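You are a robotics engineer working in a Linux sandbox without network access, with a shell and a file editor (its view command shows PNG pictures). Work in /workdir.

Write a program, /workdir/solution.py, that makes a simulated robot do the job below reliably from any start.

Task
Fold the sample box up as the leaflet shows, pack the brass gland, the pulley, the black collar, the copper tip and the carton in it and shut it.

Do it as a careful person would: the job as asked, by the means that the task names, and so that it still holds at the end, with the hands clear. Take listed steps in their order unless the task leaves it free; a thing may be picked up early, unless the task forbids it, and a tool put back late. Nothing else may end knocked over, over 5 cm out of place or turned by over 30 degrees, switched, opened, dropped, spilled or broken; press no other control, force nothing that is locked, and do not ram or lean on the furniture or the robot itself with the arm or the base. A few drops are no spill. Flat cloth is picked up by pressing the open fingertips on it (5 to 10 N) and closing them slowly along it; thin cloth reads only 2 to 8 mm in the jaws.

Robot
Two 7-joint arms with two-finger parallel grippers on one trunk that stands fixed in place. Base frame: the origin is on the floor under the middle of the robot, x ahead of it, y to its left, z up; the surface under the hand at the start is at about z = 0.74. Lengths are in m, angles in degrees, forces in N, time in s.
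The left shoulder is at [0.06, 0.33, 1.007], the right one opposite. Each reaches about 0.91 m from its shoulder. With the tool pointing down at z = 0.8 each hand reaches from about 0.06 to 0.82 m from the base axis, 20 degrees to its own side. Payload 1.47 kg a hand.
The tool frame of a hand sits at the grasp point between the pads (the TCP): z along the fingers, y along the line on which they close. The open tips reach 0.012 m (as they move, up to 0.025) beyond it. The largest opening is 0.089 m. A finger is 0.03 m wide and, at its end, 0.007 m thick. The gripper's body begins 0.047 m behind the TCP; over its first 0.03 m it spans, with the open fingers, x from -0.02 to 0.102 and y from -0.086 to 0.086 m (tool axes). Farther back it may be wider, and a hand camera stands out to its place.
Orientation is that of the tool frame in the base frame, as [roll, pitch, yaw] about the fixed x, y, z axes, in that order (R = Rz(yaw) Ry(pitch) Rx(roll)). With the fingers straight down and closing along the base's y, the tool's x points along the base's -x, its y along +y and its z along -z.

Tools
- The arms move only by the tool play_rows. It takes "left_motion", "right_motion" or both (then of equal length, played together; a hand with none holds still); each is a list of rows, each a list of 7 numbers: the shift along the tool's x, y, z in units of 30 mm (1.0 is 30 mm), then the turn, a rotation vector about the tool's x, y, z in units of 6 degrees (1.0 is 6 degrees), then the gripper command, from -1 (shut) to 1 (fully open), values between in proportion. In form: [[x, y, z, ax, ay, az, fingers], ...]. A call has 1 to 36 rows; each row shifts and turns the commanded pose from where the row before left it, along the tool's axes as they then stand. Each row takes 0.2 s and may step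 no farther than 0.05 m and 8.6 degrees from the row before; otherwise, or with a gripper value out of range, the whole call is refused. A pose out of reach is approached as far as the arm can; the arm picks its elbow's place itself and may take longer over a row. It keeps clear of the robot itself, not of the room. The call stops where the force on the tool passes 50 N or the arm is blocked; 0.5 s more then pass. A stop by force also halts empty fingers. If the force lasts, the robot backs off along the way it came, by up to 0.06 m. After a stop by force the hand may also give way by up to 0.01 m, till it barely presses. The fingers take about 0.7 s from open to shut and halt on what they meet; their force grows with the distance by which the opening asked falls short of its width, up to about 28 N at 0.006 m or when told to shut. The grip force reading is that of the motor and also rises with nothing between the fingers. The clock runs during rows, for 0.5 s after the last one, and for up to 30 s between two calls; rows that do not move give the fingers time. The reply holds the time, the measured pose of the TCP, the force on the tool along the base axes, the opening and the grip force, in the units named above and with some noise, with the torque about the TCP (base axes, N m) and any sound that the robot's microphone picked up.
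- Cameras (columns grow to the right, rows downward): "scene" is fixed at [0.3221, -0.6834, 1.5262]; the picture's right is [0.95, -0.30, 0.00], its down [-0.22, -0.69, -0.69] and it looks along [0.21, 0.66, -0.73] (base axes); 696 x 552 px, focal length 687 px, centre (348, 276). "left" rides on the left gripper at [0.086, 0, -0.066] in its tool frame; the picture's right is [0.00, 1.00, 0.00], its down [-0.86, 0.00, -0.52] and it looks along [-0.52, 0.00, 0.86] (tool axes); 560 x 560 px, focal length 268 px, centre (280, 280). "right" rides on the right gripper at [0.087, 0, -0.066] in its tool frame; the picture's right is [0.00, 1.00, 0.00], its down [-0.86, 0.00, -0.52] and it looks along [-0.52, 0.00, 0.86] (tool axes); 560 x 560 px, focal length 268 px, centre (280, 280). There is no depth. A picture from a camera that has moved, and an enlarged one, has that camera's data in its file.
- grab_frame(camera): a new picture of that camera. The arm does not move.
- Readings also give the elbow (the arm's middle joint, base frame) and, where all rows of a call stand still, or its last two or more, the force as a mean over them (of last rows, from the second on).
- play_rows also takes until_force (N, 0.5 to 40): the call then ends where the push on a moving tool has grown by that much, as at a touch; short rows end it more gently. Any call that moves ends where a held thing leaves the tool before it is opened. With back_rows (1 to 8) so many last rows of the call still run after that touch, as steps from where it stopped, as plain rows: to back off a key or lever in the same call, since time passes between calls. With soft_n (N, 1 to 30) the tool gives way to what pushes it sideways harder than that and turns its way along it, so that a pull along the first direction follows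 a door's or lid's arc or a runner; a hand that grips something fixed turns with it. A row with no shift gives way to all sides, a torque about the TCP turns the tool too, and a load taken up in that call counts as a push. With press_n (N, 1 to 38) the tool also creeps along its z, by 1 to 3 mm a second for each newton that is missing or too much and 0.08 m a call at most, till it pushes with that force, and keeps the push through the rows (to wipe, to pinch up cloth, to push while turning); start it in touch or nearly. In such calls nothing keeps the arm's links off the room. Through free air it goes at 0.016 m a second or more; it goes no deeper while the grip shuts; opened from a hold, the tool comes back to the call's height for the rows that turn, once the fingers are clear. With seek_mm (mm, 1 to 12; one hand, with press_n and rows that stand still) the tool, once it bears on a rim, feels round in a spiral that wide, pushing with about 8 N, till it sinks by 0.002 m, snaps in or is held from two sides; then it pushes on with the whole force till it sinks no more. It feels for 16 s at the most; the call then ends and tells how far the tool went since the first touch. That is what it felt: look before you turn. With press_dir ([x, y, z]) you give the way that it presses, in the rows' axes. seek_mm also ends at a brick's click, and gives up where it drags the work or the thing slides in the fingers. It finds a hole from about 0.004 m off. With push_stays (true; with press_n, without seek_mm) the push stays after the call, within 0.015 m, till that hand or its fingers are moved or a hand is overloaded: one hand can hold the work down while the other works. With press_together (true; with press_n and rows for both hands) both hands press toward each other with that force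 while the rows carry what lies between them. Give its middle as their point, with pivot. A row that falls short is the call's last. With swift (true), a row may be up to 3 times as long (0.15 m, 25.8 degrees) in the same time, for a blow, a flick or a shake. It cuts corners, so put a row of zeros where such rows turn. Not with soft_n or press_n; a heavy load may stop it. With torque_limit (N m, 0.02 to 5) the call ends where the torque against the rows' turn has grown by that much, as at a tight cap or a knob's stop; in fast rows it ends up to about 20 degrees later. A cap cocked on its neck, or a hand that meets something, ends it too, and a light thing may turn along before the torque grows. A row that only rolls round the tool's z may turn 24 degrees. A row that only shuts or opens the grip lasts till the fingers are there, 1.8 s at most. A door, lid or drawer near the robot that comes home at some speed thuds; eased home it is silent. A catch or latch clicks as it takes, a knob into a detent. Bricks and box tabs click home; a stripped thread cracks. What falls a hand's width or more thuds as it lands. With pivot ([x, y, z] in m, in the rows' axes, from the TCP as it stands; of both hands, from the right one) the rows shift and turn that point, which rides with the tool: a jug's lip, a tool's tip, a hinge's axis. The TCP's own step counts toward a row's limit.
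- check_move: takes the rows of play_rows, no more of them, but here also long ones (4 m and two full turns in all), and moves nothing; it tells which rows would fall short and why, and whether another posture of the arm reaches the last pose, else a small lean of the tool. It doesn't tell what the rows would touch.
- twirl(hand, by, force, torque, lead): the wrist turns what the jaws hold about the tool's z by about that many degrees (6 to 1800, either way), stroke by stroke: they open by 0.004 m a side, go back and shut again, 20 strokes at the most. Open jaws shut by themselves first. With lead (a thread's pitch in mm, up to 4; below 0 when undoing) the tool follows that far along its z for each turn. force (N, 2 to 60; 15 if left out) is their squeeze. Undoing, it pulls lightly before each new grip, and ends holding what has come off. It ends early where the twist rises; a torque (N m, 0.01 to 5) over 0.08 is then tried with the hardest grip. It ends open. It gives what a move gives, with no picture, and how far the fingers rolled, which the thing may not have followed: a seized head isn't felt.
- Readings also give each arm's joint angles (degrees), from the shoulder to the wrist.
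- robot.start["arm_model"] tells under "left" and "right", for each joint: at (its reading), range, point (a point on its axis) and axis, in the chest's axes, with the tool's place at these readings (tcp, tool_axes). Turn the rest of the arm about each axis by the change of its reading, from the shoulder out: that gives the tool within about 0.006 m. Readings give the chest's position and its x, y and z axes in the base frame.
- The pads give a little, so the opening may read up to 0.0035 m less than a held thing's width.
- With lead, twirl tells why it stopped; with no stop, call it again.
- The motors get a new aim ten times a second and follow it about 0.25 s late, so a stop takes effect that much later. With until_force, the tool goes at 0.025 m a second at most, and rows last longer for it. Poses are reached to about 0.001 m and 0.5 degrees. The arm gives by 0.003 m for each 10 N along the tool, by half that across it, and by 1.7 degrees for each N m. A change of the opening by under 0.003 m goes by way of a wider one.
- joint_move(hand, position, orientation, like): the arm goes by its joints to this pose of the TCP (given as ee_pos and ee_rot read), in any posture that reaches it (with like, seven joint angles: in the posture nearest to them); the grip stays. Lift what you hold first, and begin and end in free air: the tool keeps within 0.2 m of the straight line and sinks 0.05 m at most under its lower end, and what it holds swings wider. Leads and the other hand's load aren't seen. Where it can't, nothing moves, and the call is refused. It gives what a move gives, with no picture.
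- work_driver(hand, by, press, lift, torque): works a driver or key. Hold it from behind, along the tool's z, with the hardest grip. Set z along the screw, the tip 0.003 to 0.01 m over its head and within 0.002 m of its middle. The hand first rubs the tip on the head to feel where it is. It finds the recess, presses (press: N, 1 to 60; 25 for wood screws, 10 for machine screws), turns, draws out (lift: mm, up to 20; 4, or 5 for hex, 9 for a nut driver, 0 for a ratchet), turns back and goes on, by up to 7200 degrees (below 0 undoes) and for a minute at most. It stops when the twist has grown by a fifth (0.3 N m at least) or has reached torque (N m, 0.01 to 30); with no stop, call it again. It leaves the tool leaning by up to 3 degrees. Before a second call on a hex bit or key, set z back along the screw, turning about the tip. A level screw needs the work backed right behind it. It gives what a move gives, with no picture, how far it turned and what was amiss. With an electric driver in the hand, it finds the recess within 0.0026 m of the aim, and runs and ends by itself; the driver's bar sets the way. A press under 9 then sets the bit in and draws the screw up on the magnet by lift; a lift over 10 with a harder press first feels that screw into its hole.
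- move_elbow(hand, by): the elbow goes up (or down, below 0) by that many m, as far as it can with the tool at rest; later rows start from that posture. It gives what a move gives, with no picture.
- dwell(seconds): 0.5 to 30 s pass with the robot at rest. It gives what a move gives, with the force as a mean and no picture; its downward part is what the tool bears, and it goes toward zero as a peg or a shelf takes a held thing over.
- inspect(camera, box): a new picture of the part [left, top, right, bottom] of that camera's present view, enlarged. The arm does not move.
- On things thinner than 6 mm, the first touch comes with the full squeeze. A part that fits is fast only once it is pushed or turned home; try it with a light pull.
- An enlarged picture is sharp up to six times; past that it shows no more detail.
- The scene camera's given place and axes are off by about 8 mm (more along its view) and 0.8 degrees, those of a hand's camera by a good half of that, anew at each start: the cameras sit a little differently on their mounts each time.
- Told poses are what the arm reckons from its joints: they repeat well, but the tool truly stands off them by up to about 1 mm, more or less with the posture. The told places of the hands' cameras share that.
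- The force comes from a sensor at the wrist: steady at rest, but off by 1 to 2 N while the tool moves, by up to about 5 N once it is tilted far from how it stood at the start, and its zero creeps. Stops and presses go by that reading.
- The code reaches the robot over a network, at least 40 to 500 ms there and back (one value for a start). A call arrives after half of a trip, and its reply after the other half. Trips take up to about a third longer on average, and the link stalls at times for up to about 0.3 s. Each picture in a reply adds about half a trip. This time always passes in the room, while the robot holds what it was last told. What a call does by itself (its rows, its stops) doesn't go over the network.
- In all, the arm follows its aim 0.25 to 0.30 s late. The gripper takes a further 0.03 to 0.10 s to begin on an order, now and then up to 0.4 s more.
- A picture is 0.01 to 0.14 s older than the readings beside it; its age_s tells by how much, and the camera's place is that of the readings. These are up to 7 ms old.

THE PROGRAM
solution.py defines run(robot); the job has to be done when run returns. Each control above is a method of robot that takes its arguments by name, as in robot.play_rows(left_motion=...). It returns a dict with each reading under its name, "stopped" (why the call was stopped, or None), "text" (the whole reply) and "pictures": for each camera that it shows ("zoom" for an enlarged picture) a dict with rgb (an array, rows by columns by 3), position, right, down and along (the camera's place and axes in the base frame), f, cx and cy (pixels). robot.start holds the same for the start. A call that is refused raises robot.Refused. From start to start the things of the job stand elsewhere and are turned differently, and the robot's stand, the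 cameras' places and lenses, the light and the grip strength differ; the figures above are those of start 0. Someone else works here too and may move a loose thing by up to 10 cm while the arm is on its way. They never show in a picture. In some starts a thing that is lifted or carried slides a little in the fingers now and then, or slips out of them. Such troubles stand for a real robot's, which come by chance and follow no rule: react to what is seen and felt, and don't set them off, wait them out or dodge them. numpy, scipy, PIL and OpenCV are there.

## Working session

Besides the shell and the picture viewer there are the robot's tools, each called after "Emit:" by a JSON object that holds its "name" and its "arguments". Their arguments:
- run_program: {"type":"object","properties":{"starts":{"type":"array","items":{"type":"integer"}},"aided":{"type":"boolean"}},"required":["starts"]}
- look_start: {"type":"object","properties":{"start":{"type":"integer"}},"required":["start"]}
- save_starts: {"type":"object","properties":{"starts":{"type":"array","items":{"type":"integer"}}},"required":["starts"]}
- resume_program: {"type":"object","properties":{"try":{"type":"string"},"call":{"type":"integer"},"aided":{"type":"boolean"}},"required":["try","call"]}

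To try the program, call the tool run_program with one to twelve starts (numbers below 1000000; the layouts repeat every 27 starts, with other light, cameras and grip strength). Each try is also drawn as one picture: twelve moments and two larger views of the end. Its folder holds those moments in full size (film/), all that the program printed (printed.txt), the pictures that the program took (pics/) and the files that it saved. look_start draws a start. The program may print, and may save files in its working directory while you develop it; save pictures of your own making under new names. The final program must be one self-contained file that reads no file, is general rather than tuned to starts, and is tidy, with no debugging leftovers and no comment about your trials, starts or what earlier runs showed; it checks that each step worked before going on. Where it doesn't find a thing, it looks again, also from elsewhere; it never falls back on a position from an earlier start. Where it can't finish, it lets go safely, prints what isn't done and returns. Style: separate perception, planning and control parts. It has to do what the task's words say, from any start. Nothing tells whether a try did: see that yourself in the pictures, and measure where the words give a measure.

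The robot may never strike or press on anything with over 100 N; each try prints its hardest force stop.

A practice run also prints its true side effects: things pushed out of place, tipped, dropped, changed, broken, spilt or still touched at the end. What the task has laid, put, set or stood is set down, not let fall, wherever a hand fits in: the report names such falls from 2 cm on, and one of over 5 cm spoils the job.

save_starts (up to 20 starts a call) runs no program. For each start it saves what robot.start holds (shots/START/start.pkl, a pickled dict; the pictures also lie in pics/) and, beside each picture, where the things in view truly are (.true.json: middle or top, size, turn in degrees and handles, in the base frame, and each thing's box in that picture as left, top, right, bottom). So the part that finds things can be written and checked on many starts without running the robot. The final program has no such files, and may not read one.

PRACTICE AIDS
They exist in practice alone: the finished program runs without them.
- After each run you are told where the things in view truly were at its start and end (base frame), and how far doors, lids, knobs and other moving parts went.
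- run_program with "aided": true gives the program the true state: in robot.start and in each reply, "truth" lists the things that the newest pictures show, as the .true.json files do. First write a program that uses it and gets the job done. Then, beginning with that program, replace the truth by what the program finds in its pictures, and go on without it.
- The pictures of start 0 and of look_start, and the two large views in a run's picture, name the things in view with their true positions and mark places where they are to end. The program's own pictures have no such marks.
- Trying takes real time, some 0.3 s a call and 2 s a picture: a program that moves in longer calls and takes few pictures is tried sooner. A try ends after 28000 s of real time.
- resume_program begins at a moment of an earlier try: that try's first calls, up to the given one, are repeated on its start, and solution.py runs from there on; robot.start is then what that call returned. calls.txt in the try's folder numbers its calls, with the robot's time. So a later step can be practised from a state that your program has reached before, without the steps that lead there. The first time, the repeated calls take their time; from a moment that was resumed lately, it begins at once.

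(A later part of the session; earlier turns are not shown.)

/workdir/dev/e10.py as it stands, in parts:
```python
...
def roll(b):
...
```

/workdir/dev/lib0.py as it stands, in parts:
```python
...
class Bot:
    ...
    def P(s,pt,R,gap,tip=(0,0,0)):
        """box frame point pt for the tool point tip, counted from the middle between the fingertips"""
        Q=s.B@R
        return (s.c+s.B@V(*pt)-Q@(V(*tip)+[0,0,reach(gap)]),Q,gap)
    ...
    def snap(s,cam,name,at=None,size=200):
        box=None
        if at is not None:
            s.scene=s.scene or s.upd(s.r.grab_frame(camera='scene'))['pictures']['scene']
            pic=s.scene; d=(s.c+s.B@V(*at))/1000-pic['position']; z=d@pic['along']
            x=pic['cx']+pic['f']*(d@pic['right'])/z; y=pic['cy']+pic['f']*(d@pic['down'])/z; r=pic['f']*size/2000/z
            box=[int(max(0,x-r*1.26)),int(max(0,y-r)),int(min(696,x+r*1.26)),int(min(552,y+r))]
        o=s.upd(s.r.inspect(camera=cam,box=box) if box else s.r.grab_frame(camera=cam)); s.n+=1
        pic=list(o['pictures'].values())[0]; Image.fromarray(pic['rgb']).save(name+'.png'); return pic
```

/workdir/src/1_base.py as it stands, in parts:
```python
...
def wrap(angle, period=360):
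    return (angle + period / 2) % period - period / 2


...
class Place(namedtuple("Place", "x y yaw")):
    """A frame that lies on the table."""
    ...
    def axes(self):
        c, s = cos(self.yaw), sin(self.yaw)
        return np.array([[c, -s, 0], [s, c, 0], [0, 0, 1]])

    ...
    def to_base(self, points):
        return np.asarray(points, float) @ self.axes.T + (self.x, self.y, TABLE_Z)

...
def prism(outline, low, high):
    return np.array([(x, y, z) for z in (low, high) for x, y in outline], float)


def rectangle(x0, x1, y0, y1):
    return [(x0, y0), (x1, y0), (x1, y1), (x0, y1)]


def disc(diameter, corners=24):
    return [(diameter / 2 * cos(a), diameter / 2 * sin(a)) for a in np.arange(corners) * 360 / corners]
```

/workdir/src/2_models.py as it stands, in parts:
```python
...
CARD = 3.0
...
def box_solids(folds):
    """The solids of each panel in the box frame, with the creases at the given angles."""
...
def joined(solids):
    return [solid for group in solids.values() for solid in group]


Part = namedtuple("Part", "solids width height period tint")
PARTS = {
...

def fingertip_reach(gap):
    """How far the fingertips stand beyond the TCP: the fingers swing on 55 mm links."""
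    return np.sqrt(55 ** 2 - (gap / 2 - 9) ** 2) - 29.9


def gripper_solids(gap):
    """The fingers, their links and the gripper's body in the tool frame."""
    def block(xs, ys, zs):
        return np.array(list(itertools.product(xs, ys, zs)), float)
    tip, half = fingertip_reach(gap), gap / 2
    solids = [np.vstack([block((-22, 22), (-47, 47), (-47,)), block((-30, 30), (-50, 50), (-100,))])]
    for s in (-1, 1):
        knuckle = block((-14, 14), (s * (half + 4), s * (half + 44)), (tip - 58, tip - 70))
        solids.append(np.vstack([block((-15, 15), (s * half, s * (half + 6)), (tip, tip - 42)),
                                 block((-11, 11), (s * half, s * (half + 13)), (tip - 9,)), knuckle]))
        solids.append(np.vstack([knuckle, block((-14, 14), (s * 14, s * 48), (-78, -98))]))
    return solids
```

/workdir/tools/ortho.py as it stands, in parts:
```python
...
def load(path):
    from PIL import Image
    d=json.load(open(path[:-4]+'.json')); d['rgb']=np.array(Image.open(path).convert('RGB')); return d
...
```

View /tmp/a.png

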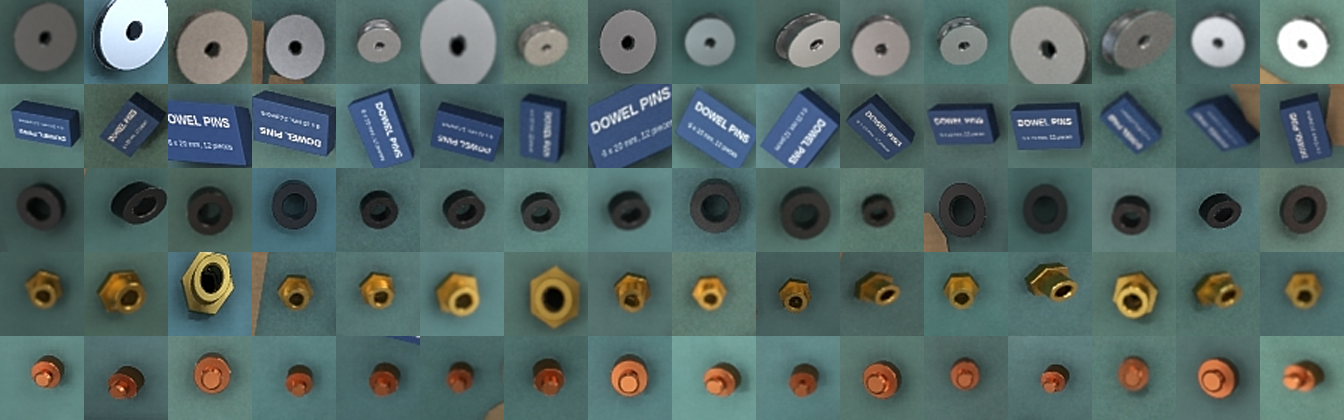

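```bash
cd /workdir; python3 - <<'E'
s=open('src/2_models.py').read()
a=s.index('Part = namedtuple'); b=s.index('def fingertip_reach')
s=s[:a]+'''# width: between the jaws, along the part's own y. face: height of the face that shows its outline from above.
# period: the turn after which it looks the same. tint: log red/green, log blue/green, log brightness.
Part = namedtuple("Part", "outline face stub width height period tint")
PARTS = {
    "pulley": Part(disc(48), 20, 0, 48, 20, 0, (0.0, 0.0, 0.3)),
    "carton": Part(rectangle(-29, 29, -18, 18), 22, 0, 36, 22, 180, (-0.28, 0.38, -0.35)),
    "black collar": Part(disc(38), 18, 0, 38, 18, 0, (-0.02, 0.0, -1.15)),
    "brass gland": Part(disc(37, 6), 12, 24, 32, 26, 60, (0.2, -0.75, -0.2)),
    "copper tip": Part(disc(28), 20, 12, 28, 30, 0, (0.58, -0.48, -0.35)),
}


def part_solids(name, place, floor=0.0):
    part = PARTS[name]
    solids = [prism(part.outline, floor, floor + part.face)]
    if part.stub:
        solids.append(prism(disc(part.stub), floor, floor + part.height))
    return [place.to_base(solid) for solid in solids]


'''+s[b:]
open('src/2_models.py','w').write(s)
E
cat > src/3_perception.py <<'E'
# ======================================================================================================
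# Perception
# ======================================================================================================

CELL = 3.0
Table = namedtuple("Table", "near far right left obstacles")


class Grid:
    """A raster of the table's plane: rows along x, columns along y."""

    def __init__(self, x0, x1, y0, y1, cell=CELL):
        self.origin, self.cell = vec(x0, y0), cell
        self.x, self.y = np.meshgrid(np.arange(x0, x1, cell), np.arange(y0, y1, cell), indexing="ij")

    @classmethod
    def around(cls, xy, radius, cell=CELL):
        radius = cell * round(radius / cell)
        return cls(xy[0] - radius, xy[0] + radius + cell / 2, xy[1] - radius, xy[1] + radius + cell / 2, cell)

    def points(self, height):
        return np.stack([self.x, self.y, np.full(self.x.shape, TABLE_Z + height)], -1)

    def fill(self, outlines):
        return filled(self.x.shape, [((np.asarray(o)[:, :2] - self.origin) / self.cell)[:, ::-1] for o in outlines])


def filled(shape, point_sets):
    """A mask of the convex hulls of sets of (column, row) points."""
    mask = np.zeros(shape, np.uint8)
    for points in point_sets:
        hull = cv2.convexHull(np.round(np.clip(points, -4000, 4000) * 16).astype(np.int32))
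        cv2.fillConvexPoly(mask, hull, 1, shift=4)
    return mask


def grown(mask, radius):
    return cv2.dilate(mask.astype(np.uint8), cv2.getStructuringElement(cv2.MORPH_ELLIPSE, (2 * radius + 1,) * 2)) > 0


def sample(image, pixels):
    pixels = np.nan_to_num(pixels, nan=-9).astype(np.float32)
    return cv2.remap(image.astype(np.float32), pixels[..., 0], pixels[..., 1], cv2.INTER_LINEAR)


class Eye:
    """What is learnt about one hand's camera: the error of its mount, and how it renders table and card."""

    def __init__(self):
        self.mount = np.zeros(6)
        self.table = self.card = None

    def learn_colours(self, views):
        grid = Grid(450, 800, -450, 450, 8)
        tints = np.vstack([view.on_plane(view.tint, grid, 0)[view.on_plane(view.clear, grid, 0) > 0.99]
                           for view in views])
        self.table = np.median(tints[tints[:, 0] < np.median(tints[:, 0]) + 0.1], axis=0)
        self.card = self.table + (0.49, -0.27, 0.03)
        for radius in (0.2, 0.1):
            alike = np.linalg.norm((tints - self.card)[:, :2], axis=1) < radius
            if alike.sum() > 50:
                self.card = np.median(tints[alike], axis=0)


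class View:
    """One picture of a hand's camera. `screens` are solids that hide the scene: the grippers."""

    def __init__(self, picture, eye, screens):
        self.eye, self.focal = eye, picture["f"]
        self.centre = vec(picture["cx"], picture["cy"]) - 0.5
        self.position = np.array(picture["position"]) * 1000
        self.axes = np.array([picture["right"], picture["down"], picture["along"]])
        light = np.log(cv2.GaussianBlur(picture["rgb"].astype(np.float32), (0, 0), 0.8) + 4)
        self.tint = np.dstack([light[..., 0] - light[..., 1], light[..., 2] - light[..., 1], light[..., 1]])
        self.shape = self.tint.shape[:2]
        self.clear = ~grown(self.silhouette(screens), 12)

    def project(self, points, mount=None):
        mount = self.eye.mount if mount is None else mount
        local = ((points - self.position) @ self.axes.T - mount[:3]) @ Rotation.from_rotvec(
            np.radians(mount[3:])).as_matrix()
        depth = np.where(local[..., 2:] > 10, local[..., 2:], np.nan)
        return self.centre + self.focal * local[..., :2] / depth

    def silhouette(self, solids):
        corners = [self.project(solid) for solid in solids]
        corners = [c[~np.isnan(c[:, 0])] for c in corners]
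        return filled(self.shape, [c for c in corners if len(c) > 2])

    def on_plane(self, image, grid, height):
        return sample(image, self.project(grid.points(height)))

    def distance(self, tint):
        return np.linalg.norm(self.tint[..., :2] - tint[:2], axis=-1)

    def is_table(self):
        return (self.distance(self.eye.table) < 0.14) & (self.tint[..., 2] > self.eye.table[2] - 1.0) & self.clear

    def card_score(self):
        """1 on card, -1 on the table, 0 on anything else."""
        axis = (self.eye.card - self.eye.table)[:2]
        offset = self.tint[..., :2] - (self.eye.card + self.eye.table)[:2] / 2
        along = offset @ axis * 2 / (axis @ axis)
        across = np.abs(offset @ vec(-axis[1], axis[0])) / np.linalg.norm(axis)
        return np.clip(along, -1, 1) * ((across < 0.15) & (np.abs(along) < 2.2) & self.clear)

    def thing_score(self):
        """1 on what is neither table nor card, -1 on these two."""
        apart = np.minimum(self.distance(self.eye.table), self.distance(self.eye.card))
        dark = self.eye.table[2] - self.tint[..., 2]
        return np.clip(np.maximum((apart - 0.16) / 0.08, (dark - 0.85) / 0.25), -1, 1) * self.clear

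    def part_score(self, name):
        """1 where the colour is nearer to that part's than to any other known one."""
        grey = self.eye.table + (0.3, 0.03, 0)
        tints = [grey + part.tint for part in PARTS.values()] + [self.eye.table, self.eye.card]
        misses = [(((self.tint - tint) * (1, 1, 0.22)) ** 2).sum(-1) for tint in tints]
        return (np.argmin(misses, axis=0) == list(PARTS).index(name)) & self.clear


def outline_edges(view, solids, score, search):
    """Walks round the solids' silhouette and finds where `score` steps from 1 to -1 across it.

    Gives, for each point found: the two corners it lies between and how far along, the outward normal, and
    the pixel of the step; also the share of the points looked at for which a step was found."""
    covered = view.silhouette(solids)
    rows, first = [], 0
    for solid in solids:
        corners = view.project(solid)
        if not np.isnan(corners).any():
            hull = cv2.convexHull(corners.astype(np.float32), returnPoints=False)[:, 0]
            for a, b in zip(hull, np.roll(hull, -1)):
                side = corners[b] - corners[a]
                length = np.linalg.norm(side)
                if 1.5 < length < 3000:
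                    normal = vec(side[1], -side[0]) / length
                    normal *= np.sign(normal @ (corners[a] - corners.mean(0)))
                    count = int(length / 5) + 1
                    rows += [(first + a, first + b, (k + 0.5) / count, *normal) for k in range(count)]
        first += len(solid)
    if not rows:
        return np.zeros((0, 7)), 0.0
    rows = np.array(rows)
    pixels = view.project(edge_points(solids, rows))
    steps = np.arange(-search - 3, search + 3.1, 0.5)
    lines = pixels[:, None] + steps[None, :, None] * rows[:, None, 3:5]
    profile = sample(score, lines)
    outer = sample(covered, lines)[:, (steps > 1.6) & (steps < 5)].max(1) < 0.5
    outer &= (np.abs(profile) > 0.3).mean(1) > 0.7
    means = cv2.blur(profile, (5, 1))
    inside, outside = means[:, 2:-10], means[:, 10:-2]
    steps = steps[6:-6]
    best = np.argmax(np.minimum(inside, 0.7) - np.maximum(outside, -0.7) - 0.3 * np.abs(profile[:, 6:-6])
                     - 0.1 * np.abs(steps) / search, axis=1)
    index = np.arange(len(rows))
    found = outer & (inside[index, best] > 0.35) & (outside[index, best] < -0.35)
    before, here, after = (profile[index, best + 6 + k] for k in (-1, 0, 1))
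    shift = steps[best] + np.clip(here / np.maximum(before - after, 0.1), -0.7, 0.7)
    edges = np.column_stack([rows, pixels + shift[:, None] * rows[:, 3:5]])
    return edges[found], found.sum() / max(outer.sum(), 1)


def edge_points(solids, edges):
    corners, along = np.vstack(solids), edges[:, 2:3]
    return corners[edges[:, 0].astype(int)] * (1 - along) + corners[edges[:, 1].astype(int)] * along


Fit = namedtuple("Fit", "values count agreement")


def fit_outline(views, scores, model, start, spread, searches):
    """Adjusts a model's values until its silhouette lies on the edges in the views.

    model(values) gives the solids and, for each view, its camera's mount."""
    start = values = np.array(start, float)
    for search in searches:
        solids, mounts = model(values)
        for view, mount in zip(views, mounts):
            view.eye.mount = mount
        edges, shares = zip(*[outline_edges(view, solids, score, search) for view, score in zip(views, scores)])

        def misses(trial):
            solids, mounts = model(trial)
            return np.concatenate([((view.project(edge_points(solids, e), mount) - e[:, 5:7]) * e[:, 3:5]).sum(1)
                                   for view, e, mount in zip(views, edges, mounts)] + [(trial - start) / spread])
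        values = least_squares(misses, values, loss="cauchy", f_scale=max(0.7, search / 4), max_nfev=12).x
    errors = np.abs(misses(values)[:-len(start)])
    counts = [len(e) for e in edges]
    agreement = np.mean(errors < 1.5) * np.average(shares, weights=counts) if len(errors) else 0.0
    return Fit(values, len(errors), agreement)


def best_match(grid, image, template_of, yaws):
    """The place at which a turned template, centred on its middle cell, correlates best with the image."""
    best = (-np.inf, None)
    for yaw in yaws:
        response = cv2.filter2D(image.astype(np.float32), -1, template_of(yaw).astype(np.float32),
                                borderType=cv2.BORDER_CONSTANT)
        cell = np.unravel_index(np.argmax(response), response.shape)
        if response[cell] > best[0]:
            best = response[cell], Place(grid.x[cell], grid.y[cell], yaw)
    return best


def fused(views, images, grid, height):
    """The mean of the views' images on a level plane."""
    seen = sum(view.on_plane(view.clear, grid, height) for view in views)
    return sum(view.on_plane(image, grid, height) for view, image in zip(views, images)) / np.maximum(seen, 1)


def search_box(views, folds, yaws=range(0, 360, 3)):
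    """The box's rough place anywhere on the table, by its outline from above; None if nothing matches."""
    grid, stamp = Grid(60, 1100, -700, 700, 5), Grid.around((0, 0), 320, 5)
    solids = joined(box_solids(folds))
    card = fused(views, [view.card_score() for view in views], grid, CARD)

    def template(yaw):
        inside = stamp.fill([Place(0, 0, yaw).to_base(solid) for solid in solids]) > 0
        return (2.0 * inside - grown(inside, 3)) / inside.sum()
    score, place = best_match(grid, card, template, yaws)
    return place if score > 0.4 else None


def fit_box(views, place, folds, loose=(), searches=(16, 8, 4, 3)):
    """Refines the box's place and the angles of the `loose` creases."""
    mounts = [view.eye.mount for view in views]

    def model(values):
        solids = joined(box_solids({**folds, **dict(zip(loose, values[3:]))}))
        return [Place(*values[:3]).to_base(solid) for solid in solids], mounts
    fit = fit_outline(views, [view.card_score() for view in views], model, [*place, *(folds[n] for n in loose)],
                      [6, 6, 3] + [6] * len(loose), searches)
    return Place(*fit.values[:3]), dict(zip(loose, fit.values[3:])), fit


def calibrate(views, place):
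    """Finds the flat blank's place together with the errors of the cameras' mounts."""
    eyes = list(dict.fromkeys(view.eye for view in views))
    solids = joined(box_solids({}))

    def model(values):
        mounts = dict(zip(eyes, values[3:].reshape(-1, 6)))
        return [Place(*values[:3]).to_base(solid) for solid in solids], [mounts[view.eye] for view in views]
    fit = fit_outline(views, [view.card_score() for view in views], model,
                      np.concatenate([place] + [eye.mount for eye in eyes]),
                      [20, 20, 10] + [4, 4, 4, 0.5, 0.5, 0.5] * len(eyes), (16, 10, 5, 3, 3))
    for eye, mount in zip(eyes, fit.values[3:].reshape(-1, 6)):
        eye.mount = mount
    return Place(*fit.values[:3]), fit


def find_table(views, blank):
    """The table's rims, and the outlines of large things that stand on it."""
    grid = Grid(100, 1200, -800, 800, 4)
    votes = [view.on_plane(view.is_table(), grid, 0) > 0.5 for view in views]
    seen = sum(view.on_plane(view.clear, grid, 0) > 0.99 for view in views)
    _, labels, stats, _ = cv2.connectedComponentsWithStats(
        cv2.morphologyEx((sum(votes) > 0.4 * seen).astype(np.uint8), cv2.MORPH_OPEN, np.ones((5, 5))))
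    top = np.isin(labels, 1 + np.flatnonzero(stats[1:, cv2.CC_STAT_AREA] > 1000))
    if top.sum() < 10000:
        return None
    columns, rows = top.sum(0) > 20, top.sum(1) > 20
    near = np.percentile(np.where(top, grid.x, np.inf).min(0)[columns], 35)
    far = np.percentile(np.where(top, grid.x, -np.inf).max(0)[columns], 75)
    right = np.percentile(np.where(top, grid.y, np.inf).min(1)[rows], 20)
    left = np.percentile(np.where(top, grid.y, -np.inf).max(1)[rows], 80)
    hidden = (seen > 0) & (sum(votes) == 0) & ~grown(grid.fill(map(blank.to_base, joined(box_solids({})))), 2)
    hidden &= (grid.x > near + 20) & (grid.x < far - 30) & (grid.y > right + 20) & (grid.y < left - 20)
    cores = cv2.morphologyEx(hidden.astype(np.uint8), cv2.MORPH_OPEN, np.ones((19, 19)))
    count, labels = cv2.connectedComponents(cores)
    obstacles = []
    for k in range(1, count):
        whole = hidden & grown(labels == k, 8)
        obstacles.append(cv2.convexHull(np.float32([grid.x[whole], grid.y[whole]]).T)[:, 0].astype(float))
    return Table(near, far, right, left, obstacles)


def search_part(views, name, grid, allowed, floor=0.0):
    """A part's rough place within the allowed cells of a grid, by its colour and size; None if it isn't there."""
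    part = PARTS[name]
    stamp = Grid.around((0, 0), 48, grid.cell)
    colour = fused(views, [view.part_score(name) for view in views], grid, floor + part.face)

    def template(yaw):
        inside = stamp.fill([Place(0, 0, yaw).to_base(prism(part.outline, 0, 0))]) > 0
        ring = grown(inside, round(12 / grid.cell)) & ~inside
        return inside / inside.sum() - ring / ring.sum()
    score, place = best_match(grid, colour * allowed, template, np.arange(0, part.period or 1, 7.5))
    return place if score > 0.3 else None


def fit_part(view, name, place, floor=0.0):
    """Refines a part's place in a view from nearly above it."""
    fit = fit_outline([view], [view.thing_score()],
                      lambda values: (part_solids(name, Place(*values), floor), [view.eye.mount]),
                      place, [8, 8, 15 if PARTS[name].period else 0.01], (8, 4, 3))
    return Place(*fit.values), fit


def card_share(view, points):
    """Of those points that show card or table, the share that shows card; None if too few show either."""
    values = sample(view.card_score(), view.project(points)[None])[0]
    known = np.abs(values) > 0.4
    return np.mean(values[known] > 0) if known.mean() > 0.3 else None


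E
cat > tools/lib.py <<'E'
import pickle,json,glob,sys,os,time
for _f in ('1_base','2_models','3_perception','4_planning'):
    _p=f'/workdir/src/{_f}.py'
    if os.path.exists(_p): exec(compile(open(_p).read(),_p,'exec'))
np.set_printoptions(precision=1,suppress=True,linewidth=200)
def own_screens(pic,gap=89):
    A=np.array([pic['right'],pic['down'],pic['along']]); C=np.array([[0,1,0],[-.856,0,-.517],[-.517,0,.856]]); R=A.T@C
    p=np.array(pic['position'])*1000-R@vec(86,0,-66)
    return [s@R.T+p for s in gripper_solids(gap)]
def true_box(T): b=T['sample box']; return Place(b['centre'][0]*1000,b['centre'][1]*1000,b['yaw']+90)
def shot_truth(s):
    T={}
    for f in glob.glob(f'/workdir/shots/{s}/pics/*.true.json'):
        for t in json.load(open(f))['things']: T[t['name']]=t
    return T
def overlay(view,rgb,solids,col=(255,0,0),k=1):
    im=cv2.resize(rgb,None,fx=k,fy=k,interpolation=cv2.INTER_CUBIC) if rgb.shape[0]==view.shape[0] else rgb
    for s in solids:
        c=view.project(s)
        if not np.isnan(c).any(): cv2.polylines(im,[cv2.convexHull(np.round(((c+.5)*k-.5)*16).astype(np.int32))],True,col,1,cv2.LINE_AA,4)
    return im
E
cat > /tmp/t2.py <<'E'
exec(open('/workdir/tools/lib.py').read())
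for f in sys.argv[1:]:
    S=pickle.load(open(f,'rb')); eyes={h:Eye() for h in HANDS}; T={}
    for o in S:
        for t in o['truth']: T[t['name']]=t
    t0=time.time(); pics=[o['pictures'][o['hand']] for o in S]
    views=[View(p,eyes[o['hand']],own_screens(p)) for o,p in zip(S,pics)]
    for h in HANDS: eyes[h].learn_colours([v for v in views if v.eye is eyes[h]])
    p0=search_box(views,{}); p,fit=calibrate(views,p0); tb=true_box(T)
    print(f,'rough',vec(*p0),'fit',vec(*p),'err',vec(*p)-tb,fit.count,round(fit.agreement,2),[e.mount for e in eyes.values()],[round(v.focal) for v in views[:2]])
    print('  single',[vec(*fit_box([v],p,{})[0])-p for v in views])
    tab=find_table(views,p); print('  ',vec(*tab[:4]),len(tab.obstacles), T.get('leaflet',{}).get('centre'),T.get('leaflet',{}).get('yaw'))
    g=Grid(tab.near,tab.far,tab.right,tab.left); ok=~grown(g.fill(tab.obstacles),3); P={}
    for n in PARTS:
        q=P[n]=search_part(views,n,g,ok); print('  ',n,None if q is None else vec(q.x-T[n]['centre'][0]*1000,q.y-T[n]['centre'][1]*1000,wrap(q.yaw-T[n]['yaw'],PARTS[n].period or .001)),end='')
    print(' t',round(time.time()-t0,1))
    ims=[]
    for v,pic in zip(views,pics):
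        im=overlay(v,pic['rgb'].copy(),[p.to_base(s) for s in joined(box_solids({}))]); im[~v.clear]//=2
        im=overlay(v,im,[ROOM.to_base(prism(o,0,0)) for o in tab.obstacles]+sum([part_solids(n,q) for n,q in P.items() if q],[]),(255,255,0)); ims.append(im)
    cv2.imwrite('/tmp/a.png',np.hstack([ims[2],ims[4],ims[3]])[...,::-1])
E
python3 /tmp/t2.py runs/044_start17/survey.pkl
```

```text
runs/044_start17/survey.pkl rough [555. 115. 174.] fit [555.3 114.8 174.9] err [ 1.3  2.8 -0.1] 631 0.9 [array([ 1.1,  3.8, -0.6,  0.1, -0.1,  0.1]), array([ 6.7, -0.8,  8.9,  0.1, -1. , -0.2])] [268, 268]
  single [array([-0.3, -0.2,  0.1]), array([-0.6, -0.2,  0.2]), array([0.2, 0.2, 0. ]), array([ 0. , -0.1, -0.1]), array([0. , 0.1, 0. ]), array([-0.1, -0.3, -0.1])]
   [ 384. 1056. -600.  696.] 1 [0.865, -0.231, 0.873] -82.0
   pulley [ 0.  1. -0.]   carton [-1.  0.  1.]   black collar [-7. -1. -0.]   brass gland [-1. -1. -1.]   copper tip [-2.  3. -0.] t 5.5
```

View /tmp/a.png

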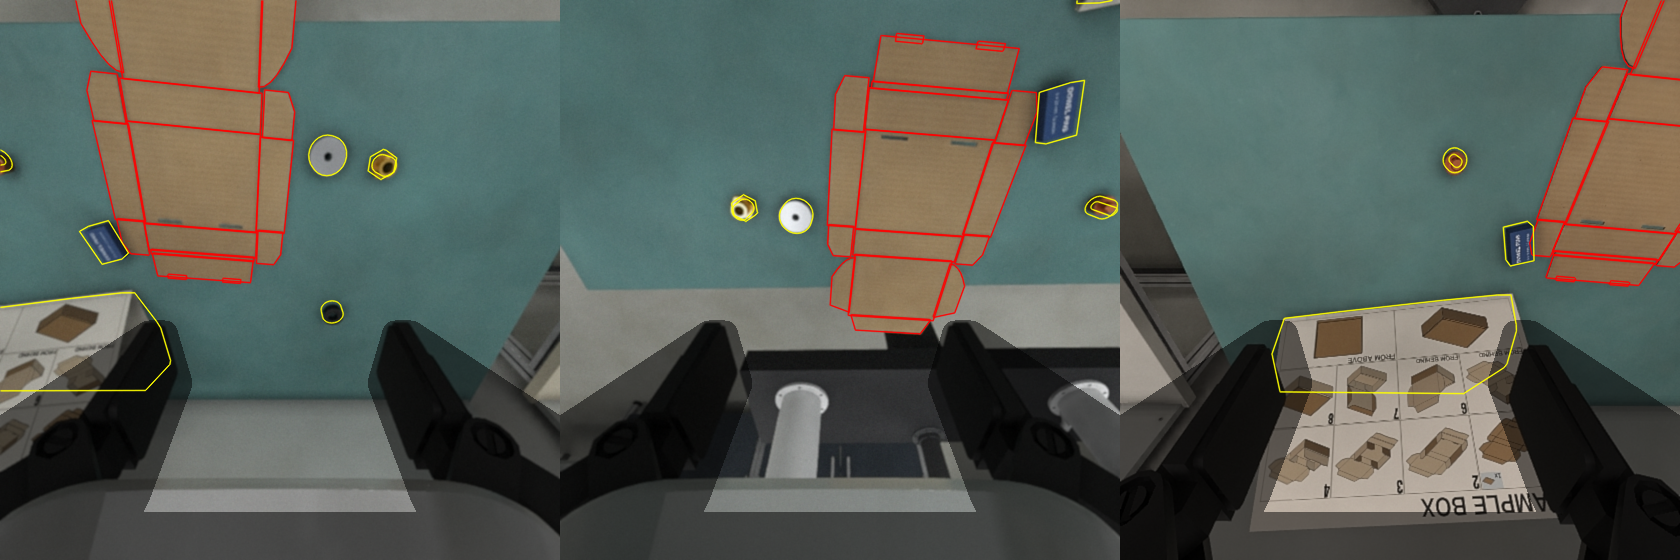

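Emit:
{"name": "run_program", "arguments": {"starts": [11,19,6], "aided": true}}

```text
start 11: the program ran to its end; ended at 8 s after 9 calls; force stops 0; side effects: none; picture: runs/045_start11/film.png
truly, at the start (base frame, m): sample box middle [0.503, 0.021, 0.741], turned -101.0 degrees; brass gland middle [0.526, 0.219, 0.753], turned -54.0 degrees; sample box inside top [0.505, 0.021, 0.743], turned -101.0 degrees; pulley middle [0.592, 0.441, 0.75], turned -177.0 degrees; black collar middle [0.609, 0.279, 0.749], turned 46.0 degrees; copper tip middle [0.416, -0.266, 0.755], turned 46.0 degrees; carton middle [0.558, -0.275, 0.751], turned 36.0 degrees; sample box right side middle [0.483, -0.086, 0.741], turned to 0.0 degrees (shut 90.0, open 0.0); sample box right front ear middle [0.39, -0.069, 0.741], turned to -0.0 degrees (shut 90.0, open 0.0); sample box right back ear middle [0.572, -0.103, 0.741], turned to 0.0 degrees (shut 90.0, open 0.0); sample box left front ear middle [0.43, 0.146, 0.741], turned to -0.0 degrees (shut 90.0, open 0.0); sample box left side middle [0.523, 0.128, 0.741], turned to 0.0 degrees (shut 90.0, open 0.0); sample box front wall middle [0.413, 0.038, 0.741], turned to -0.0 degrees (shut 90.0, open 0.0); sample box wall top middle [0.387, 0.043, 0.741], turned to -0.0 degrees (shut 90.0, open 0.0); sample box inner wall middle [0.362, 0.047, 0.741], turned to 0.0 degrees (shut 90.0, open 0.0); sample box back wall middle [0.593, 0.004, 0.741], turned to -0.0 degrees (shut 90.0, open 0.0)
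truly, at the end (base frame, m): sample box middle [0.503, 0.021, 0.741], turned -101.0 degrees; brass gland middle [0.526, 0.219, 0.753], turned -54.0 degrees; sample box inside top [0.505, 0.021, 0.743], turned -101.0 degrees; pulley middle [0.592, 0.441, 0.75], turned -177.0 degrees; black collar middle [0.609, 0.279, 0.749], turned 46.0 degrees; copper tip middle [0.416, -0.266, 0.755], turned 46.0 degrees; carton middle [0.558, -0.275, 0.751], turned 36.0 degrees; sample box left side middle [0.523, 0.128, 0.741], turned to 0.0 degrees (shut 90.0, open 0.0); sample box right back ear middle [0.572, -0.103, 0.741], turned to 0.0 degrees (shut 90.0, open 0.0); sample box left back ear middle [0.613, 0.111, 0.741], turned to 0.0 degrees (shut 90.0, open 0.0); sample box left front ear middle [0.43, 0.146, 0.741], turned to -0.0 degrees (shut 90.0, open 0.0); sample box right lid wing middle [0.663, -0.11, 0.741], turned to 0.0 degrees (shut 90.0, open 0.0); sample box right side middle [0.483, -0.086, 0.741], turned to 0.0 degrees (shut 90.0, open 0.0); leaflet middle [0.832, -0.332, 0.873], turned -89.0 degrees; sample box left lid wing middle [0.699, 0.085, 0.741], turned to 0.0 degrees (shut 90.0, open 0.0); sample box back wall middle [0.593, 0.004, 0.741], turned to -0.0 degrees (shut 90.0, open 0.0)
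truly, parts that move: sample box right side turns from 90 (shut) to 0 (open) degrees: 0 at the start, 0 to 0 on the way, 0 at the end; sample box right front ear turns from 90 (shut) to 0 (open) degrees: -0 at the start, -0 to -0 on the way, -0 at the end; sample box right back ear turns from 90 (shut) to 0 (open) degrees: 0 at the start, 0 to 0 on the way, 0 at the end; sample box left front ear turns from 90 (shut) to 0 (open) degrees: -0 at the start, -0 to -0 on the way, -0 at the end; sample box left side turns from 90 (shut) to 0 (open) degrees: 0 at the start, 0 to 0 on the way, 0 at the end; sample box front wall turns from 90 (shut) to 0 (open) degrees: -0 at the start, -0 to -0 on the way, -0 at the end; sample box wall top turns from 90 (shut) to 0 (open) degrees: -0 at the start, -0 to -0 on the way, -0 at the end; sample box inner wall turns from 90 (shut) to 0 (open) degrees: 0 at the start, 0 to 0 on the way, 0 at the end

start 19: the program ran to its end; ended at 7 s after 9 calls; force stops 0; side effects: none; picture: runs/045_start19/film.png
truly, at the start (base frame, m): sample box middle [0.413, -0.075, 0.741], turned -55.0 degrees; brass gland middle [0.544, 0.276, 0.753], turned 137.0 degrees; sample box inside top [0.415, -0.074, 0.743], turned -55.0 degrees; pulley middle [0.263, 0.084, 0.75], turned -141.0 degrees; black collar middle [0.326, 0.204, 0.749], turned -12.0 degrees; copper tip middle [0.501, -0.362, 0.755], turned 7.0 degrees; carton middle [0.403, -0.324, 0.751], turned 39.0 degrees; sample box right front ear middle [0.399, -0.219, 0.741], turned to -0.0 degrees (shut 90.0, open 0.0); sample box right side middle [0.476, -0.164, 0.741], turned to 0.0 degrees (shut 90.0, open 0.0); sample box left back ear middle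 [0.425, 0.066, 0.741], turned to 0.0 degrees (shut 90.0, open 0.0); sample box front wall middle [0.338, -0.128, 0.741], turned to -0.0 degrees (shut 90.0, open 0.0); sample box wall top middle [0.317, -0.143, 0.741], turned to -0.0 degrees (shut 90.0, open 0.0); sample box left side middle [0.35, 0.014, 0.741], turned to 0.0 degrees (shut 90.0, open 0.0); sample box inner wall middle [0.296, -0.158, 0.741], turned to 0.0 degrees (shut 90.0, open 0.0); sample box left lid wing middle [0.504, 0.11, 0.741], turned to 0.0 degrees (shut 90.0, open 0.0); sample box right back ear middle [0.551, -0.112, 0.741], turned to 0.0 degrees (shut 90.0, open 0.0)
truly, at the end (base frame, m): sample box middle [0.413, -0.075, 0.741], turned -55.0 degrees; brass gland middle [0.544, 0.276, 0.753], turned 137.0 degrees; sample box inside top [0.415, -0.074, 0.743], turned -55.0 degrees; pulley middle [0.263, 0.084, 0.75], turned -141.0 degrees; black collar middle [0.326, 0.204, 0.749], turned -12.0 degrees; copper tip middle [0.501, -0.362, 0.755], turned 7.0 degrees; carton middle [0.403, -0.324, 0.751], turned 39.0 degrees; sample box right side middle [0.476, -0.164, 0.741], turned to 0.0 degrees (shut 90.0, open 0.0); sample box right back ear middle [0.551, -0.112, 0.741], turned to 0.0 degrees (shut 90.0, open 0.0); sample box left lid wing middle [0.504, 0.11, 0.741], turned to 0.0 degrees (shut 90.0, open 0.0); sample box right front ear middle [0.399, -0.219, 0.741], turned to -0.0 degrees (shut 90.0, open 0.0); sample box lid flap middle [0.626, 0.075, 0.741], turned to 0.0 degrees (shut 90.0, open 0.0); sample box right lid wing middle [0.618, -0.051, 0.741], turned to 0.0 degrees (shut 90.0, open 0.0); sample box lid middle [0.559, 0.028, 0.741], turned to -0.0 degrees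 (shut 90.0, open 0.0); sample box left back ear middle [0.425, 0.066, 0.741], turned to 0.0 degrees (shut 90.0, open 0.0); leaflet middle [0.742, -0.487, 0.873], turned -102.0 degrees
truly, parts that move: sample box right front ear turns from 90 (shut) to 0 (open) degrees: -0 at the start, -0 to -0 on the way, -0 at the end; sample box right side turns from 90 (shut) to 0 (open) degrees: 0 at the start, 0 to 0 on the way, 0 at the end; sample box left back ear turns from 90 (shut) to 0 (open) degrees: 0 at the start, 0 to 0 on the way, 0 at the end; sample box front wall turns from 90 (shut) to 0 (open) degrees: -0 at the start, -0 to -0 on the way, -0 at the end; sample box wall top turns from 90 (shut) to 0 (open) degrees: -0 at the start, -0 to -0 on the way, -0 at the end; sample box left side turns from 90 (shut) to 0 (open) degrees: 0 at the start, 0 to 0 on the way, 0 at the end; sample box inner wall turns from 90 (shut) to 0 (open) degrees: 0 at the start, 0 to 0 on the way, 0 at the end; sample box left lid wing turns from 90 (shut) to 0 (open) degrees: 0 at the start, 0 to 0 on the way, 0 at the end

start 6: the program ran to its end; ended at 9 s after 9 calls; force stops 0; side effects: none; picture: runs/045_start6/film.png
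truly, at the start (base frame, m): sample box middle [0.576, 0.095, 0.741], turned -116.0 degrees; brass gland middle [0.592, 0.48, 0.753], turned 116.0 degrees; sample box inside top [0.577, 0.094, 0.743], turned -116.0 degrees; pulley middle [0.667, 0.413, 0.75], turned 156.0 degrees; black collar middle [0.51, 0.449, 0.749], turned 164.0 degrees; copper tip middle [0.617, -0.111, 0.755], turned 107.0 degrees; carton middle [0.53, -0.196, 0.751], turned -13.0 degrees; sample box right side middle [0.528, -0.004, 0.741], turned to 0.0 degrees (shut 90.0, open 0.0); sample box right front ear middle [0.443, 0.037, 0.741], turned to -0.0 degrees (shut 90.0, open 0.0); sample box right back ear middle [0.611, -0.043, 0.741], turned to 0.0 degrees (shut 90.0, open 0.0); sample box front wall middle [0.493, 0.135, 0.741], turned to -0.0 degrees (shut 90.0, open 0.0); sample box wall top middle [0.47, 0.146, 0.741], turned to -0.0 degrees (shut 90.0, open 0.0); sample box left front ear middle [0.538, 0.234, 0.741], turned to -0.0 degrees (shut 90.0, open 0.0); sample box inner wall middle [0.447, 0.157, 0.741], turned to 0.0 degrees (shut 90.0, open 0.0); sample box back wall middle [0.658, 0.055, 0.741], turned to -0.0 degrees (shut 90.0, open 0.0); sample box right lid wing middle [0.696, -0.073, 0.741], turned to 0.0 degrees (shut 90.0, open 0.0)
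truly, at the end (base frame, m): sample box middle [0.576, 0.095, 0.741], turned -116.0 degrees; brass gland middle [0.592, 0.48, 0.753], turned 116.0 degrees; sample box inside top [0.577, 0.094, 0.743], turned -116.0 degrees; pulley middle [0.667, 0.413, 0.75], turned 156.0 degrees; black collar middle [0.51, 0.449, 0.749], turned 164.0 degrees; copper tip middle [0.617, -0.111, 0.755], turned 107.0 degrees; carton middle [0.53, -0.196, 0.751], turned -13.0 degrees; sample box left front ear middle [0.538, 0.234, 0.741], turned to -0.0 degrees (shut 90.0, open 0.0); sample box left side middle [0.623, 0.193, 0.741], turned to 0.0 degrees (shut 90.0, open 0.0); sample box front wall middle [0.493, 0.135, 0.741], turned to -0.0 degrees (shut 90.0, open 0.0); sample box wall top middle [0.47, 0.146, 0.741], turned to -0.0 degrees (shut 90.0, open 0.0); sample box inner wall middle [0.447, 0.157, 0.741], turned to 0.0 degrees (shut 90.0, open 0.0); sample box left back ear middle [0.705, 0.154, 0.741], turned to 0.0 degrees (shut 90.0, open 0.0); sample box right back ear middle [0.611, -0.043, 0.741], turned to 0.0 degrees (shut 90.0, open 0.0); sample box back wall middle [0.658, 0.055, 0.741], turned to -0.0 degrees (shut 90.0, open 0.0); sample box right lid wing middle [0.696, -0.073, 0.741], turned to 0.0 degrees (shut 90.0, open 0.0)
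truly, parts that move: sample box right side turns from 90 (shut) to 0 (open) degrees: 0 at the start, 0 to 0 on the way, 0 at the end; sample box right front ear turns from 90 (shut) to 0 (open) degrees: -0 at the start, -0 to -0 on the way, -0 at the end; sample box right back ear turns from 90 (shut) to 0 (open) degrees: 0 at the start, 0 to 0 on the way, 0 at the end; sample box front wall turns from 90 (shut) to 0 (open) degrees: -0 at the start, -0 to -0 on the way, -0 at the end; sample box wall top turns from 90 (shut) to 0 (open) degrees: -0 at the start, -0 to -0 on the way, -0 at the end; sample box left front ear turns from 90 (shut) to 0 (open) degrees: -0 at the start, -0 to -0 on the way, -0 at the end; sample box inner wall turns from 90 (shut) to 0 (open) degrees: 0 at the start, 0 to 0 on the way, 0 at the end; sample box back wall turns from 90 (shut) to 0 (open) degrees: -0 at the start, -0 to -0 on the way, -0 at the end
```

```bash
cd /workdir; sed -i 's/block((-22, 22), (-47, 47), (-47,)), block((-30, 30), (-50, 50), (-100,))/block((-38, 38), (-50, 50), (-47, -100))/; s/solids = \[np.vstack(\[block((-38, 38), (-50, 50), (-47, -100))\])\]/solids = [block((-38, 38), (-50, 50), (-47, -100))]/' src/2_models.py; grep -n "solids = \[" src/2_models.py | tail -1
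cat > /tmp/t3.py <<'E'
exec(open('/workdir/tools/lib.py').read())
np.set_printoptions(precision=2)
def project(self,points,mount=None):
    mount=self.eye.mount if mount is None else mount
    local=((points-self.position)@self.axes.T-mount[:3])@Rotation.from_rotvec(np.radians(mount[3:6])).as_matrix()
    depth=np.where(local[...,2:]>10,local[...,2:],np.nan); n=local[...,:2]/depth; r2=np.minimum((n**2).sum(-1,keepdims=True),2.5)
    return self.centre+self.focal*n*(1+mount[6]/100+mount[7]/100*r2)+mount[8:10]
View.project=project
for f in sys.argv[1:]:
  for sp in ([1e-3]*4,[2,1e-3,1e-3,1e-3],[2,3,1e-3,1e-3],[2,3,3,3]):
    S=pickle.load(open(f,'rb')); eyes={h:Eye() for h in HANDS}; T={}
    for e in eyes.values(): e.mount=np.zeros(10)
    for o in S:
        for t in o['truth']: T[t['name']]=t
    pics=[o['pictures'][o['hand']] for o in S]
    views=[View(p,eyes[o['hand']],own_screens(p)) for o,p in zip(S,pics)]
    for h in HANDS: eyes[h].learn_colours([v for v in views if v.eye is eyes[h]])
    tb=true_box(T); solids=joined(box_solids({})); E=list(eyes.values())
    def model(values):
        mounts=dict(zip(E,values[3:].reshape(-1,10)))
        return [Place(*values[:3]).to_base(s) for s in solids],[mounts[v.eye] for v in views]
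    sc=[v.card_score() for v in views]
    fit=fit_outline(views,sc,model,list(tb)+[0]*20,[20,20,10]+([4,4,4,.5,.5,.5]+sp)*2,(16,10,5,3,3))
    so,mo=model(fit.values); er=[]
    for v,s,m in zip(views,sc,mo):
        v.eye.mount=m; e,_=outline_edges(v,so,s,3); er+=list(((v.project(edge_points(so,e))-e[:,5:7])*e[:,3:5]).sum(1))
    print(f[5:16],'err',fit.values[:3]-tb,'mad %.3f mean %.2f'%(np.median(np.abs(er-np.median(er))),np.median(er)),fit.values[3:13],fit.values[13:])
E
python3 /tmp/t3.py runs/04[45]*/survey.pkl
```

```text
86:    solids = [block((-38, 38), (-50, 50), (-47, -100))]
044_start17 err [ 1.28  2.8  -0.09] mad 0.217 mean -0.09 [ 1.11  3.8  -0.56  0.07 -0.09  0.11  0.   -0.   -0.   -0.  ] [ 6.81 -0.82  8.87  0.12 -1.03 -0.18 -0.    0.   -0.    0.  ]
044_start17 err [ 1.32  2.87 -0.11] mad 0.152 mean -0.05 [ 1.14  3.05 -3.31 -0.05 -0.1   0.12  0.72 -0.   -0.   -0.  ] [ 4.96  5.41 26.36  1.2  -0.96  0.07 -4.04  0.   -0.    0.  ]
044_start17 err [ 1.16  2.85 -0.17] mad 0.199 mean -0.05 [ 1.18  3.04 -1.47 -0.04 -0.12  0.17  0.41 -0.27 -0.   -0.  ] [ 2.18  5.37 20.88  1.26 -0.66  0.21 -3.1   0.71 -0.    0.  ]
044_start17 err [ 1.35  2.92 -0.06] mad 0.175 mean -0.06 [ 0.32  2.53 -0.56  0.02 -0.09  0.13  0.22 -0.27 -0.52 -0.58] [-0.91  6.44  2.51  0.03 -0.76  0.25  0.82  0.79 -2.77  6.28]
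045_start11 err [-0.93  0.87  0.35] mad 0.215 mean -0.28 [ 3.59  1.95  3.01  0.41  0.22  0.01 -0.    0.    0.    0.  ] [ 3.79  3.48 -1.72  0.49  0.01 -0.22 -0.    0.   -0.    0.  ]
045_start11 err [-0.91  0.9   0.34] mad 0.201 mean -0.27 [ 3.61  2.53  5.12  0.5   0.22  0.   -0.5   0.    0.    0.  ] [ 3.71  7.49 13.69  1.07 -0.01 -0.2  -3.49  0.   -0.    0.  ]
045_start11 err [-0.88  0.82  0.37] mad 0.202 mean -0.14 [ 3.88  4.21  2.64  0.7   0.21 -0.05 -0.35  0.72  0.    0.  ] [ 3.16  7.99  2.55  1.08  0.01 -0.17 -1.81  1.21 -0.    0.  ]
045_start11 err [-0.46  0.85  0.4 ] mad 0.204 mean -0.14 [ 5.07  4.08 -0.49  0.39  0.28 -0.15  0.36  0.61  1.01  1.43] [ 1.14  8.88 -0.67  0.84 -0.06 -0.08 -1.27  1.4  -1.54  1.67]
045_start19 err [ 0.5  -1.59  0.26] mad 0.255 mean -0.30 [-5.15  2.56 -5.39 -0.14  0.28  0.27 -0.    0.    0.    0.  ] [-1.17 -0.03  3.62  0.8   0.03  0.39  0.   -0.    0.    0.  ]
045_start19 err [ 0.34 -1.87  0.3 ] mad 0.234 mean -0.29 [-4.76  5.26  3.49  0.25  0.23  0.3  -2.11  0.    0.    0.  ] [-1.52 -0.74  2.05  0.71  0.07  0.35  0.42 -0.    0.    0.  ]
045_start19 err [ 0.39 -2.14  0.24] mad 0.227 mean -0.18 [-4.85  7.67  1.72  0.54  0.25  0.31 -2.66  1.07  0.    0.  ] [-1.73 -2.46  1.67  0.5   0.08  0.38  0.69 -0.2   0.    0.  ]
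045_start19 err [ 0.44 -2.07  0.23] mad 0.223 mean -0.18 [-4.01  7.45  0.19  0.39  0.26  0.3  -2.28  1.02  0.64  0.57] [-1.3  -1.79 -1.85  0.19  0.07  0.39  1.38 -0.2   0.3   1.91]
045_start6/ err [-0.55  0.13  0.18] mad 0.246 mean -0.17 [ 3.02 -2.75  0.39 -0.21  0.44 -0.06  0.   -0.   -0.   -0.  ] [ 3.95  3.63 -8.4   0.39 -0.01  0.07 -0.    0.   -0.    0.  ]
045_start6/ err [-0.69  0.21  0.11] mad 0.218 mean -0.17 [ 3.04 -3.28 -0.61 -0.28  0.42 -0.    0.26 -0.   -0.   -0.  ] [ 2.96  9.38  7.51  1.15  0.03  0.05 -3.49  0.   -0.    0.  ]
045_start6/ err [-0.26  0.48  0.28] mad 0.205 mean -0.08 [ 2.47 -4.32 -1.58 -0.4   0.53 -0.12  0.59 -0.08 -0.   -0.  ] [-0.05 11.31 -1.44  1.32  0.4   0.06 -2.56  1.9  -0.    0.  ]
045_start6/ err [-0.06  0.61  0.38] mad 0.172 mean -0.07 [ 2.07 -4.74 -0.05 -0.27  0.57 -0.18  0.29 -0.02 -0.16 -0.9 ] [-4.76 12.23 -1.25  1.09  0.02  0.15 -2.37  1.25 -4.99  1.68]
```

```bash
cd /workdir
cat > /tmp/t4.py <<'E'
exec(open('/workdir/tools/lib.py').read())
for f in sys.argv[1:]:
    S=pickle.load(open(f,'rb')); eyes={h:Eye() for h in HANDS}; T={}
    for o in S:
        for t in o['truth']: T[t['name']]=t
    pics=[o['pictures'][o['hand']] for o in S]
    views=[View(p,eyes[o['hand']],own_screens(p)) for o,p in zip(S,pics)]
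    for h in HANDS: eyes[h].learn_colours([v for v in views if v.eye is eyes[h]])
    p0=search_box(views,{}); p,fit=calibrate(views,p0); tb=true_box(T)
    tab=find_table(views,p)
    print(f[5:17],'err',vec(*p)-tb,round(fit.agreement,2),'table',vec(*tab[:4]),len(tab.obstacles),'ages',[pic['age_s'] for pic in pics])
    print('  single',*[vec(*fit_box([v],p,{})[0])-p for v in views])
    for h in HANDS:
        vs=[v for v in views if v.eye is eyes[h]]; m=eyes[h].mount; eyes[h].mount=np.zeros(6); q,_=calibrate(vs,p0); print('  only',h,vec(*q)-tb,end=''); eyes[h].mount=m
    print()
    g=Grid(tab.near,tab.far,tab.right,tab.left); ok=~grown(g.fill(tab.obstacles),3)
    for n in PARTS:
        q=search_part(views,n,g,ok)
        if q is None: print('  ',n,'not found'); continue
        vs=sorted(views,key=lambda v:np.linalg.norm(v.position[:2]-q.xy))[:3]; out=[]
        for v in vs:
            r,ft=fit_part(v,n,q)
            if ft.count>8: out.append('%s a%.1f'%(vec(r.x-T[n]['centre'][0]*1000,r.y-T[n]['centre'][1]*1000,wrap(r.yaw-T[n]['yaw'],PARTS[n].period or .001)),ft.agreement))
        print('  ',n[-6:],*out)
E
python3 /tmp/t4.py runs/04[45]*/survey.pkl
```

```text
044_start17/ err [ 1.3  2.8 -0.1] 0.9 table [ 384. 1056. -600.  696.] 1 ages [0.114, 0.115, 0.114, 0.096, 0.092, 0.094]
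  single [-0.3 -0.2  0.1] [-0.6 -0.2  0.2] [0.2 0.2 0. ] [ 0.  -0.1 -0.1] [0.  0.1 0. ] [-0.1 -0.3 -0.1]
  only left [1.5 3.  0. ]  only right [-0.6 -0.2  0.1]
   pulley [ 0.8  1.5 -0. ] a1.0 [-1.   1.4 -0. ] a0.9 [0.3 1.2 0. ] a1.0
   carton [-0.6  2.8  1. ] a1.0 [ 1.3  4.1 -0.1] a1.0 [0.4 4.1 0.7] a0.9
   collar [ 1.5  1.  -0. ] a0.5 [2.4 0.7 0. ] a0.5
    gland [1.1 1.6 1.8] a0.6 [-1.8  3.5 -8.1] a0.7 [-0.1  1.4  3.6] a0.8
   er tip [1.9 3.3 0. ] a0.9 [-1.8  1.   0. ] a1.0 [ 2.9  3.4 -0. ] a1.0
045_start11/ err [ -0.9   0.9 360.3] 0.97 table [ 280.  956. -596.  692.] 1 ages [0.029, 0.035, 0.025, 0.032, 0.016, 0.046]
  single [-0.5  0.2  0. ] [-0.4 -0.2 -0.1] [0.5 0.2 0. ] [ 1.4 -0.7  0.1] [-0.1  0.5 -0.1] [ 0.1 -1.4  0.1]
  only left [ -0.8   1.6 360.4]  only right [ -0.1  -1.3 360.4]
   pulley [-1.9 -0.4  0. ] a0.9 [ 0.5 -0.4  0. ] a1.0 [-0.5 -1.5 -0. ] a1.0
   carton [1.2 0.7 0.1] a1.0 [-0.1 -0.4  0.2] a1.0 [0.5 1.5 0.3] a1.0
   collar [-1.9 -0.2 -0. ] a1.0 [ 1.4 -0.2  0. ] a0.7 [ 0.6 -0.8 -0. ] a0.6
    gland [ 0.4  0.2 -9.1] a0.6 [-0.8  0.1 -7.5] a0.3 [-0.8  1.  -5.4] a0.6
   er tip [1.6 2.6 0. ] a0.7 [0.7 2.  0. ] a0.4 [ 0.9 -0.1 -0. ] a0.7
045_start19/ err [ 0.5 -1.6  0.3] 0.99 table [ 232.  908. -744.  544.] 1 ages [0.023, 0.031, 0.023, 0.031, 0.034, 0.042]
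  single [-0.3  0.4  0.2] [-0.9 -0.2 -0.1] [1.1 0.2 0.2] [ 0.5 -0.  -0. ] [0.1 0.6 0. ] [ 0.1 -0.5  0.1]
  only left [-0.2  0.4  0.2]  only right [ 0.7 -2.2  0.1]
   pulley [ 0.3 -2.2  0. ] a1.0 [ 0.9 -0.6  0. ] a1.0
   carton [ 0.1 -0.3 -0.9] a1.0 [-0.2 -0.6  0. ] a1.0 [-1.6 -1.1 -0.4] a1.0
   collar [ 2.6 -1.2 -0. ] a0.7 [ 0.1 -1.3  0. ] a1.0
    gland [ 1.2 -1.2 21. ] a1.0 [-2.1  0.3 19.3] a0.6 [-0.2 -1.3 19.3] a0.9
   er tip [ 0.3 -0.6  0. ] a0.9 [-2.  -0.6 -0. ] a0.4 [-0.1 -0.5  0. ] a1.0
045_start6/s err [ -0.5   0.1 360.2] 0.95 table [ 380. 1056. -552.  740.] 1 ages [0.022, 0.017, 0.045, 0.041, 0.037, 0.022]
  single [-0.4 -0.7  0.1] [-0.4 -0.6 -0.2] [0.1 0.3 0. ] [ 1.  -0.6 -0.1] [ 0.   0.2 -0. ] [-0.1 -1.   0.3]
  only left [  0.3   0.7 360.5]  only right [ -0.2  -3.3 360.2]
   pulley [ 0.6 -1.5 -0. ] a1.0 [ 0.6 -1.6  0. ] a1.0 [-1.  -2.4  0. ] a1.0
   carton [-0.4 -1.  -0.6] a1.0 [-0.8 -1.8 -0.5] a1.0 [ 1.7 -1.6 -0.8] a1.0
   collar [ 1.8 -1.3  0. ] a0.9 [ 1.1 -1.5 -0. ] a1.0 [ 1.1 -1.9 -0. ] a0.6
    gland [ 1.1 -1.3 29.6] a0.9 [  1.6  -1.5 -27.2] a1.0
   er tip [0.6 0.3 0. ] a1.0 [0.6 0.9 0. ] a0.9 [-1.   1.3  0. ] a1.0
```

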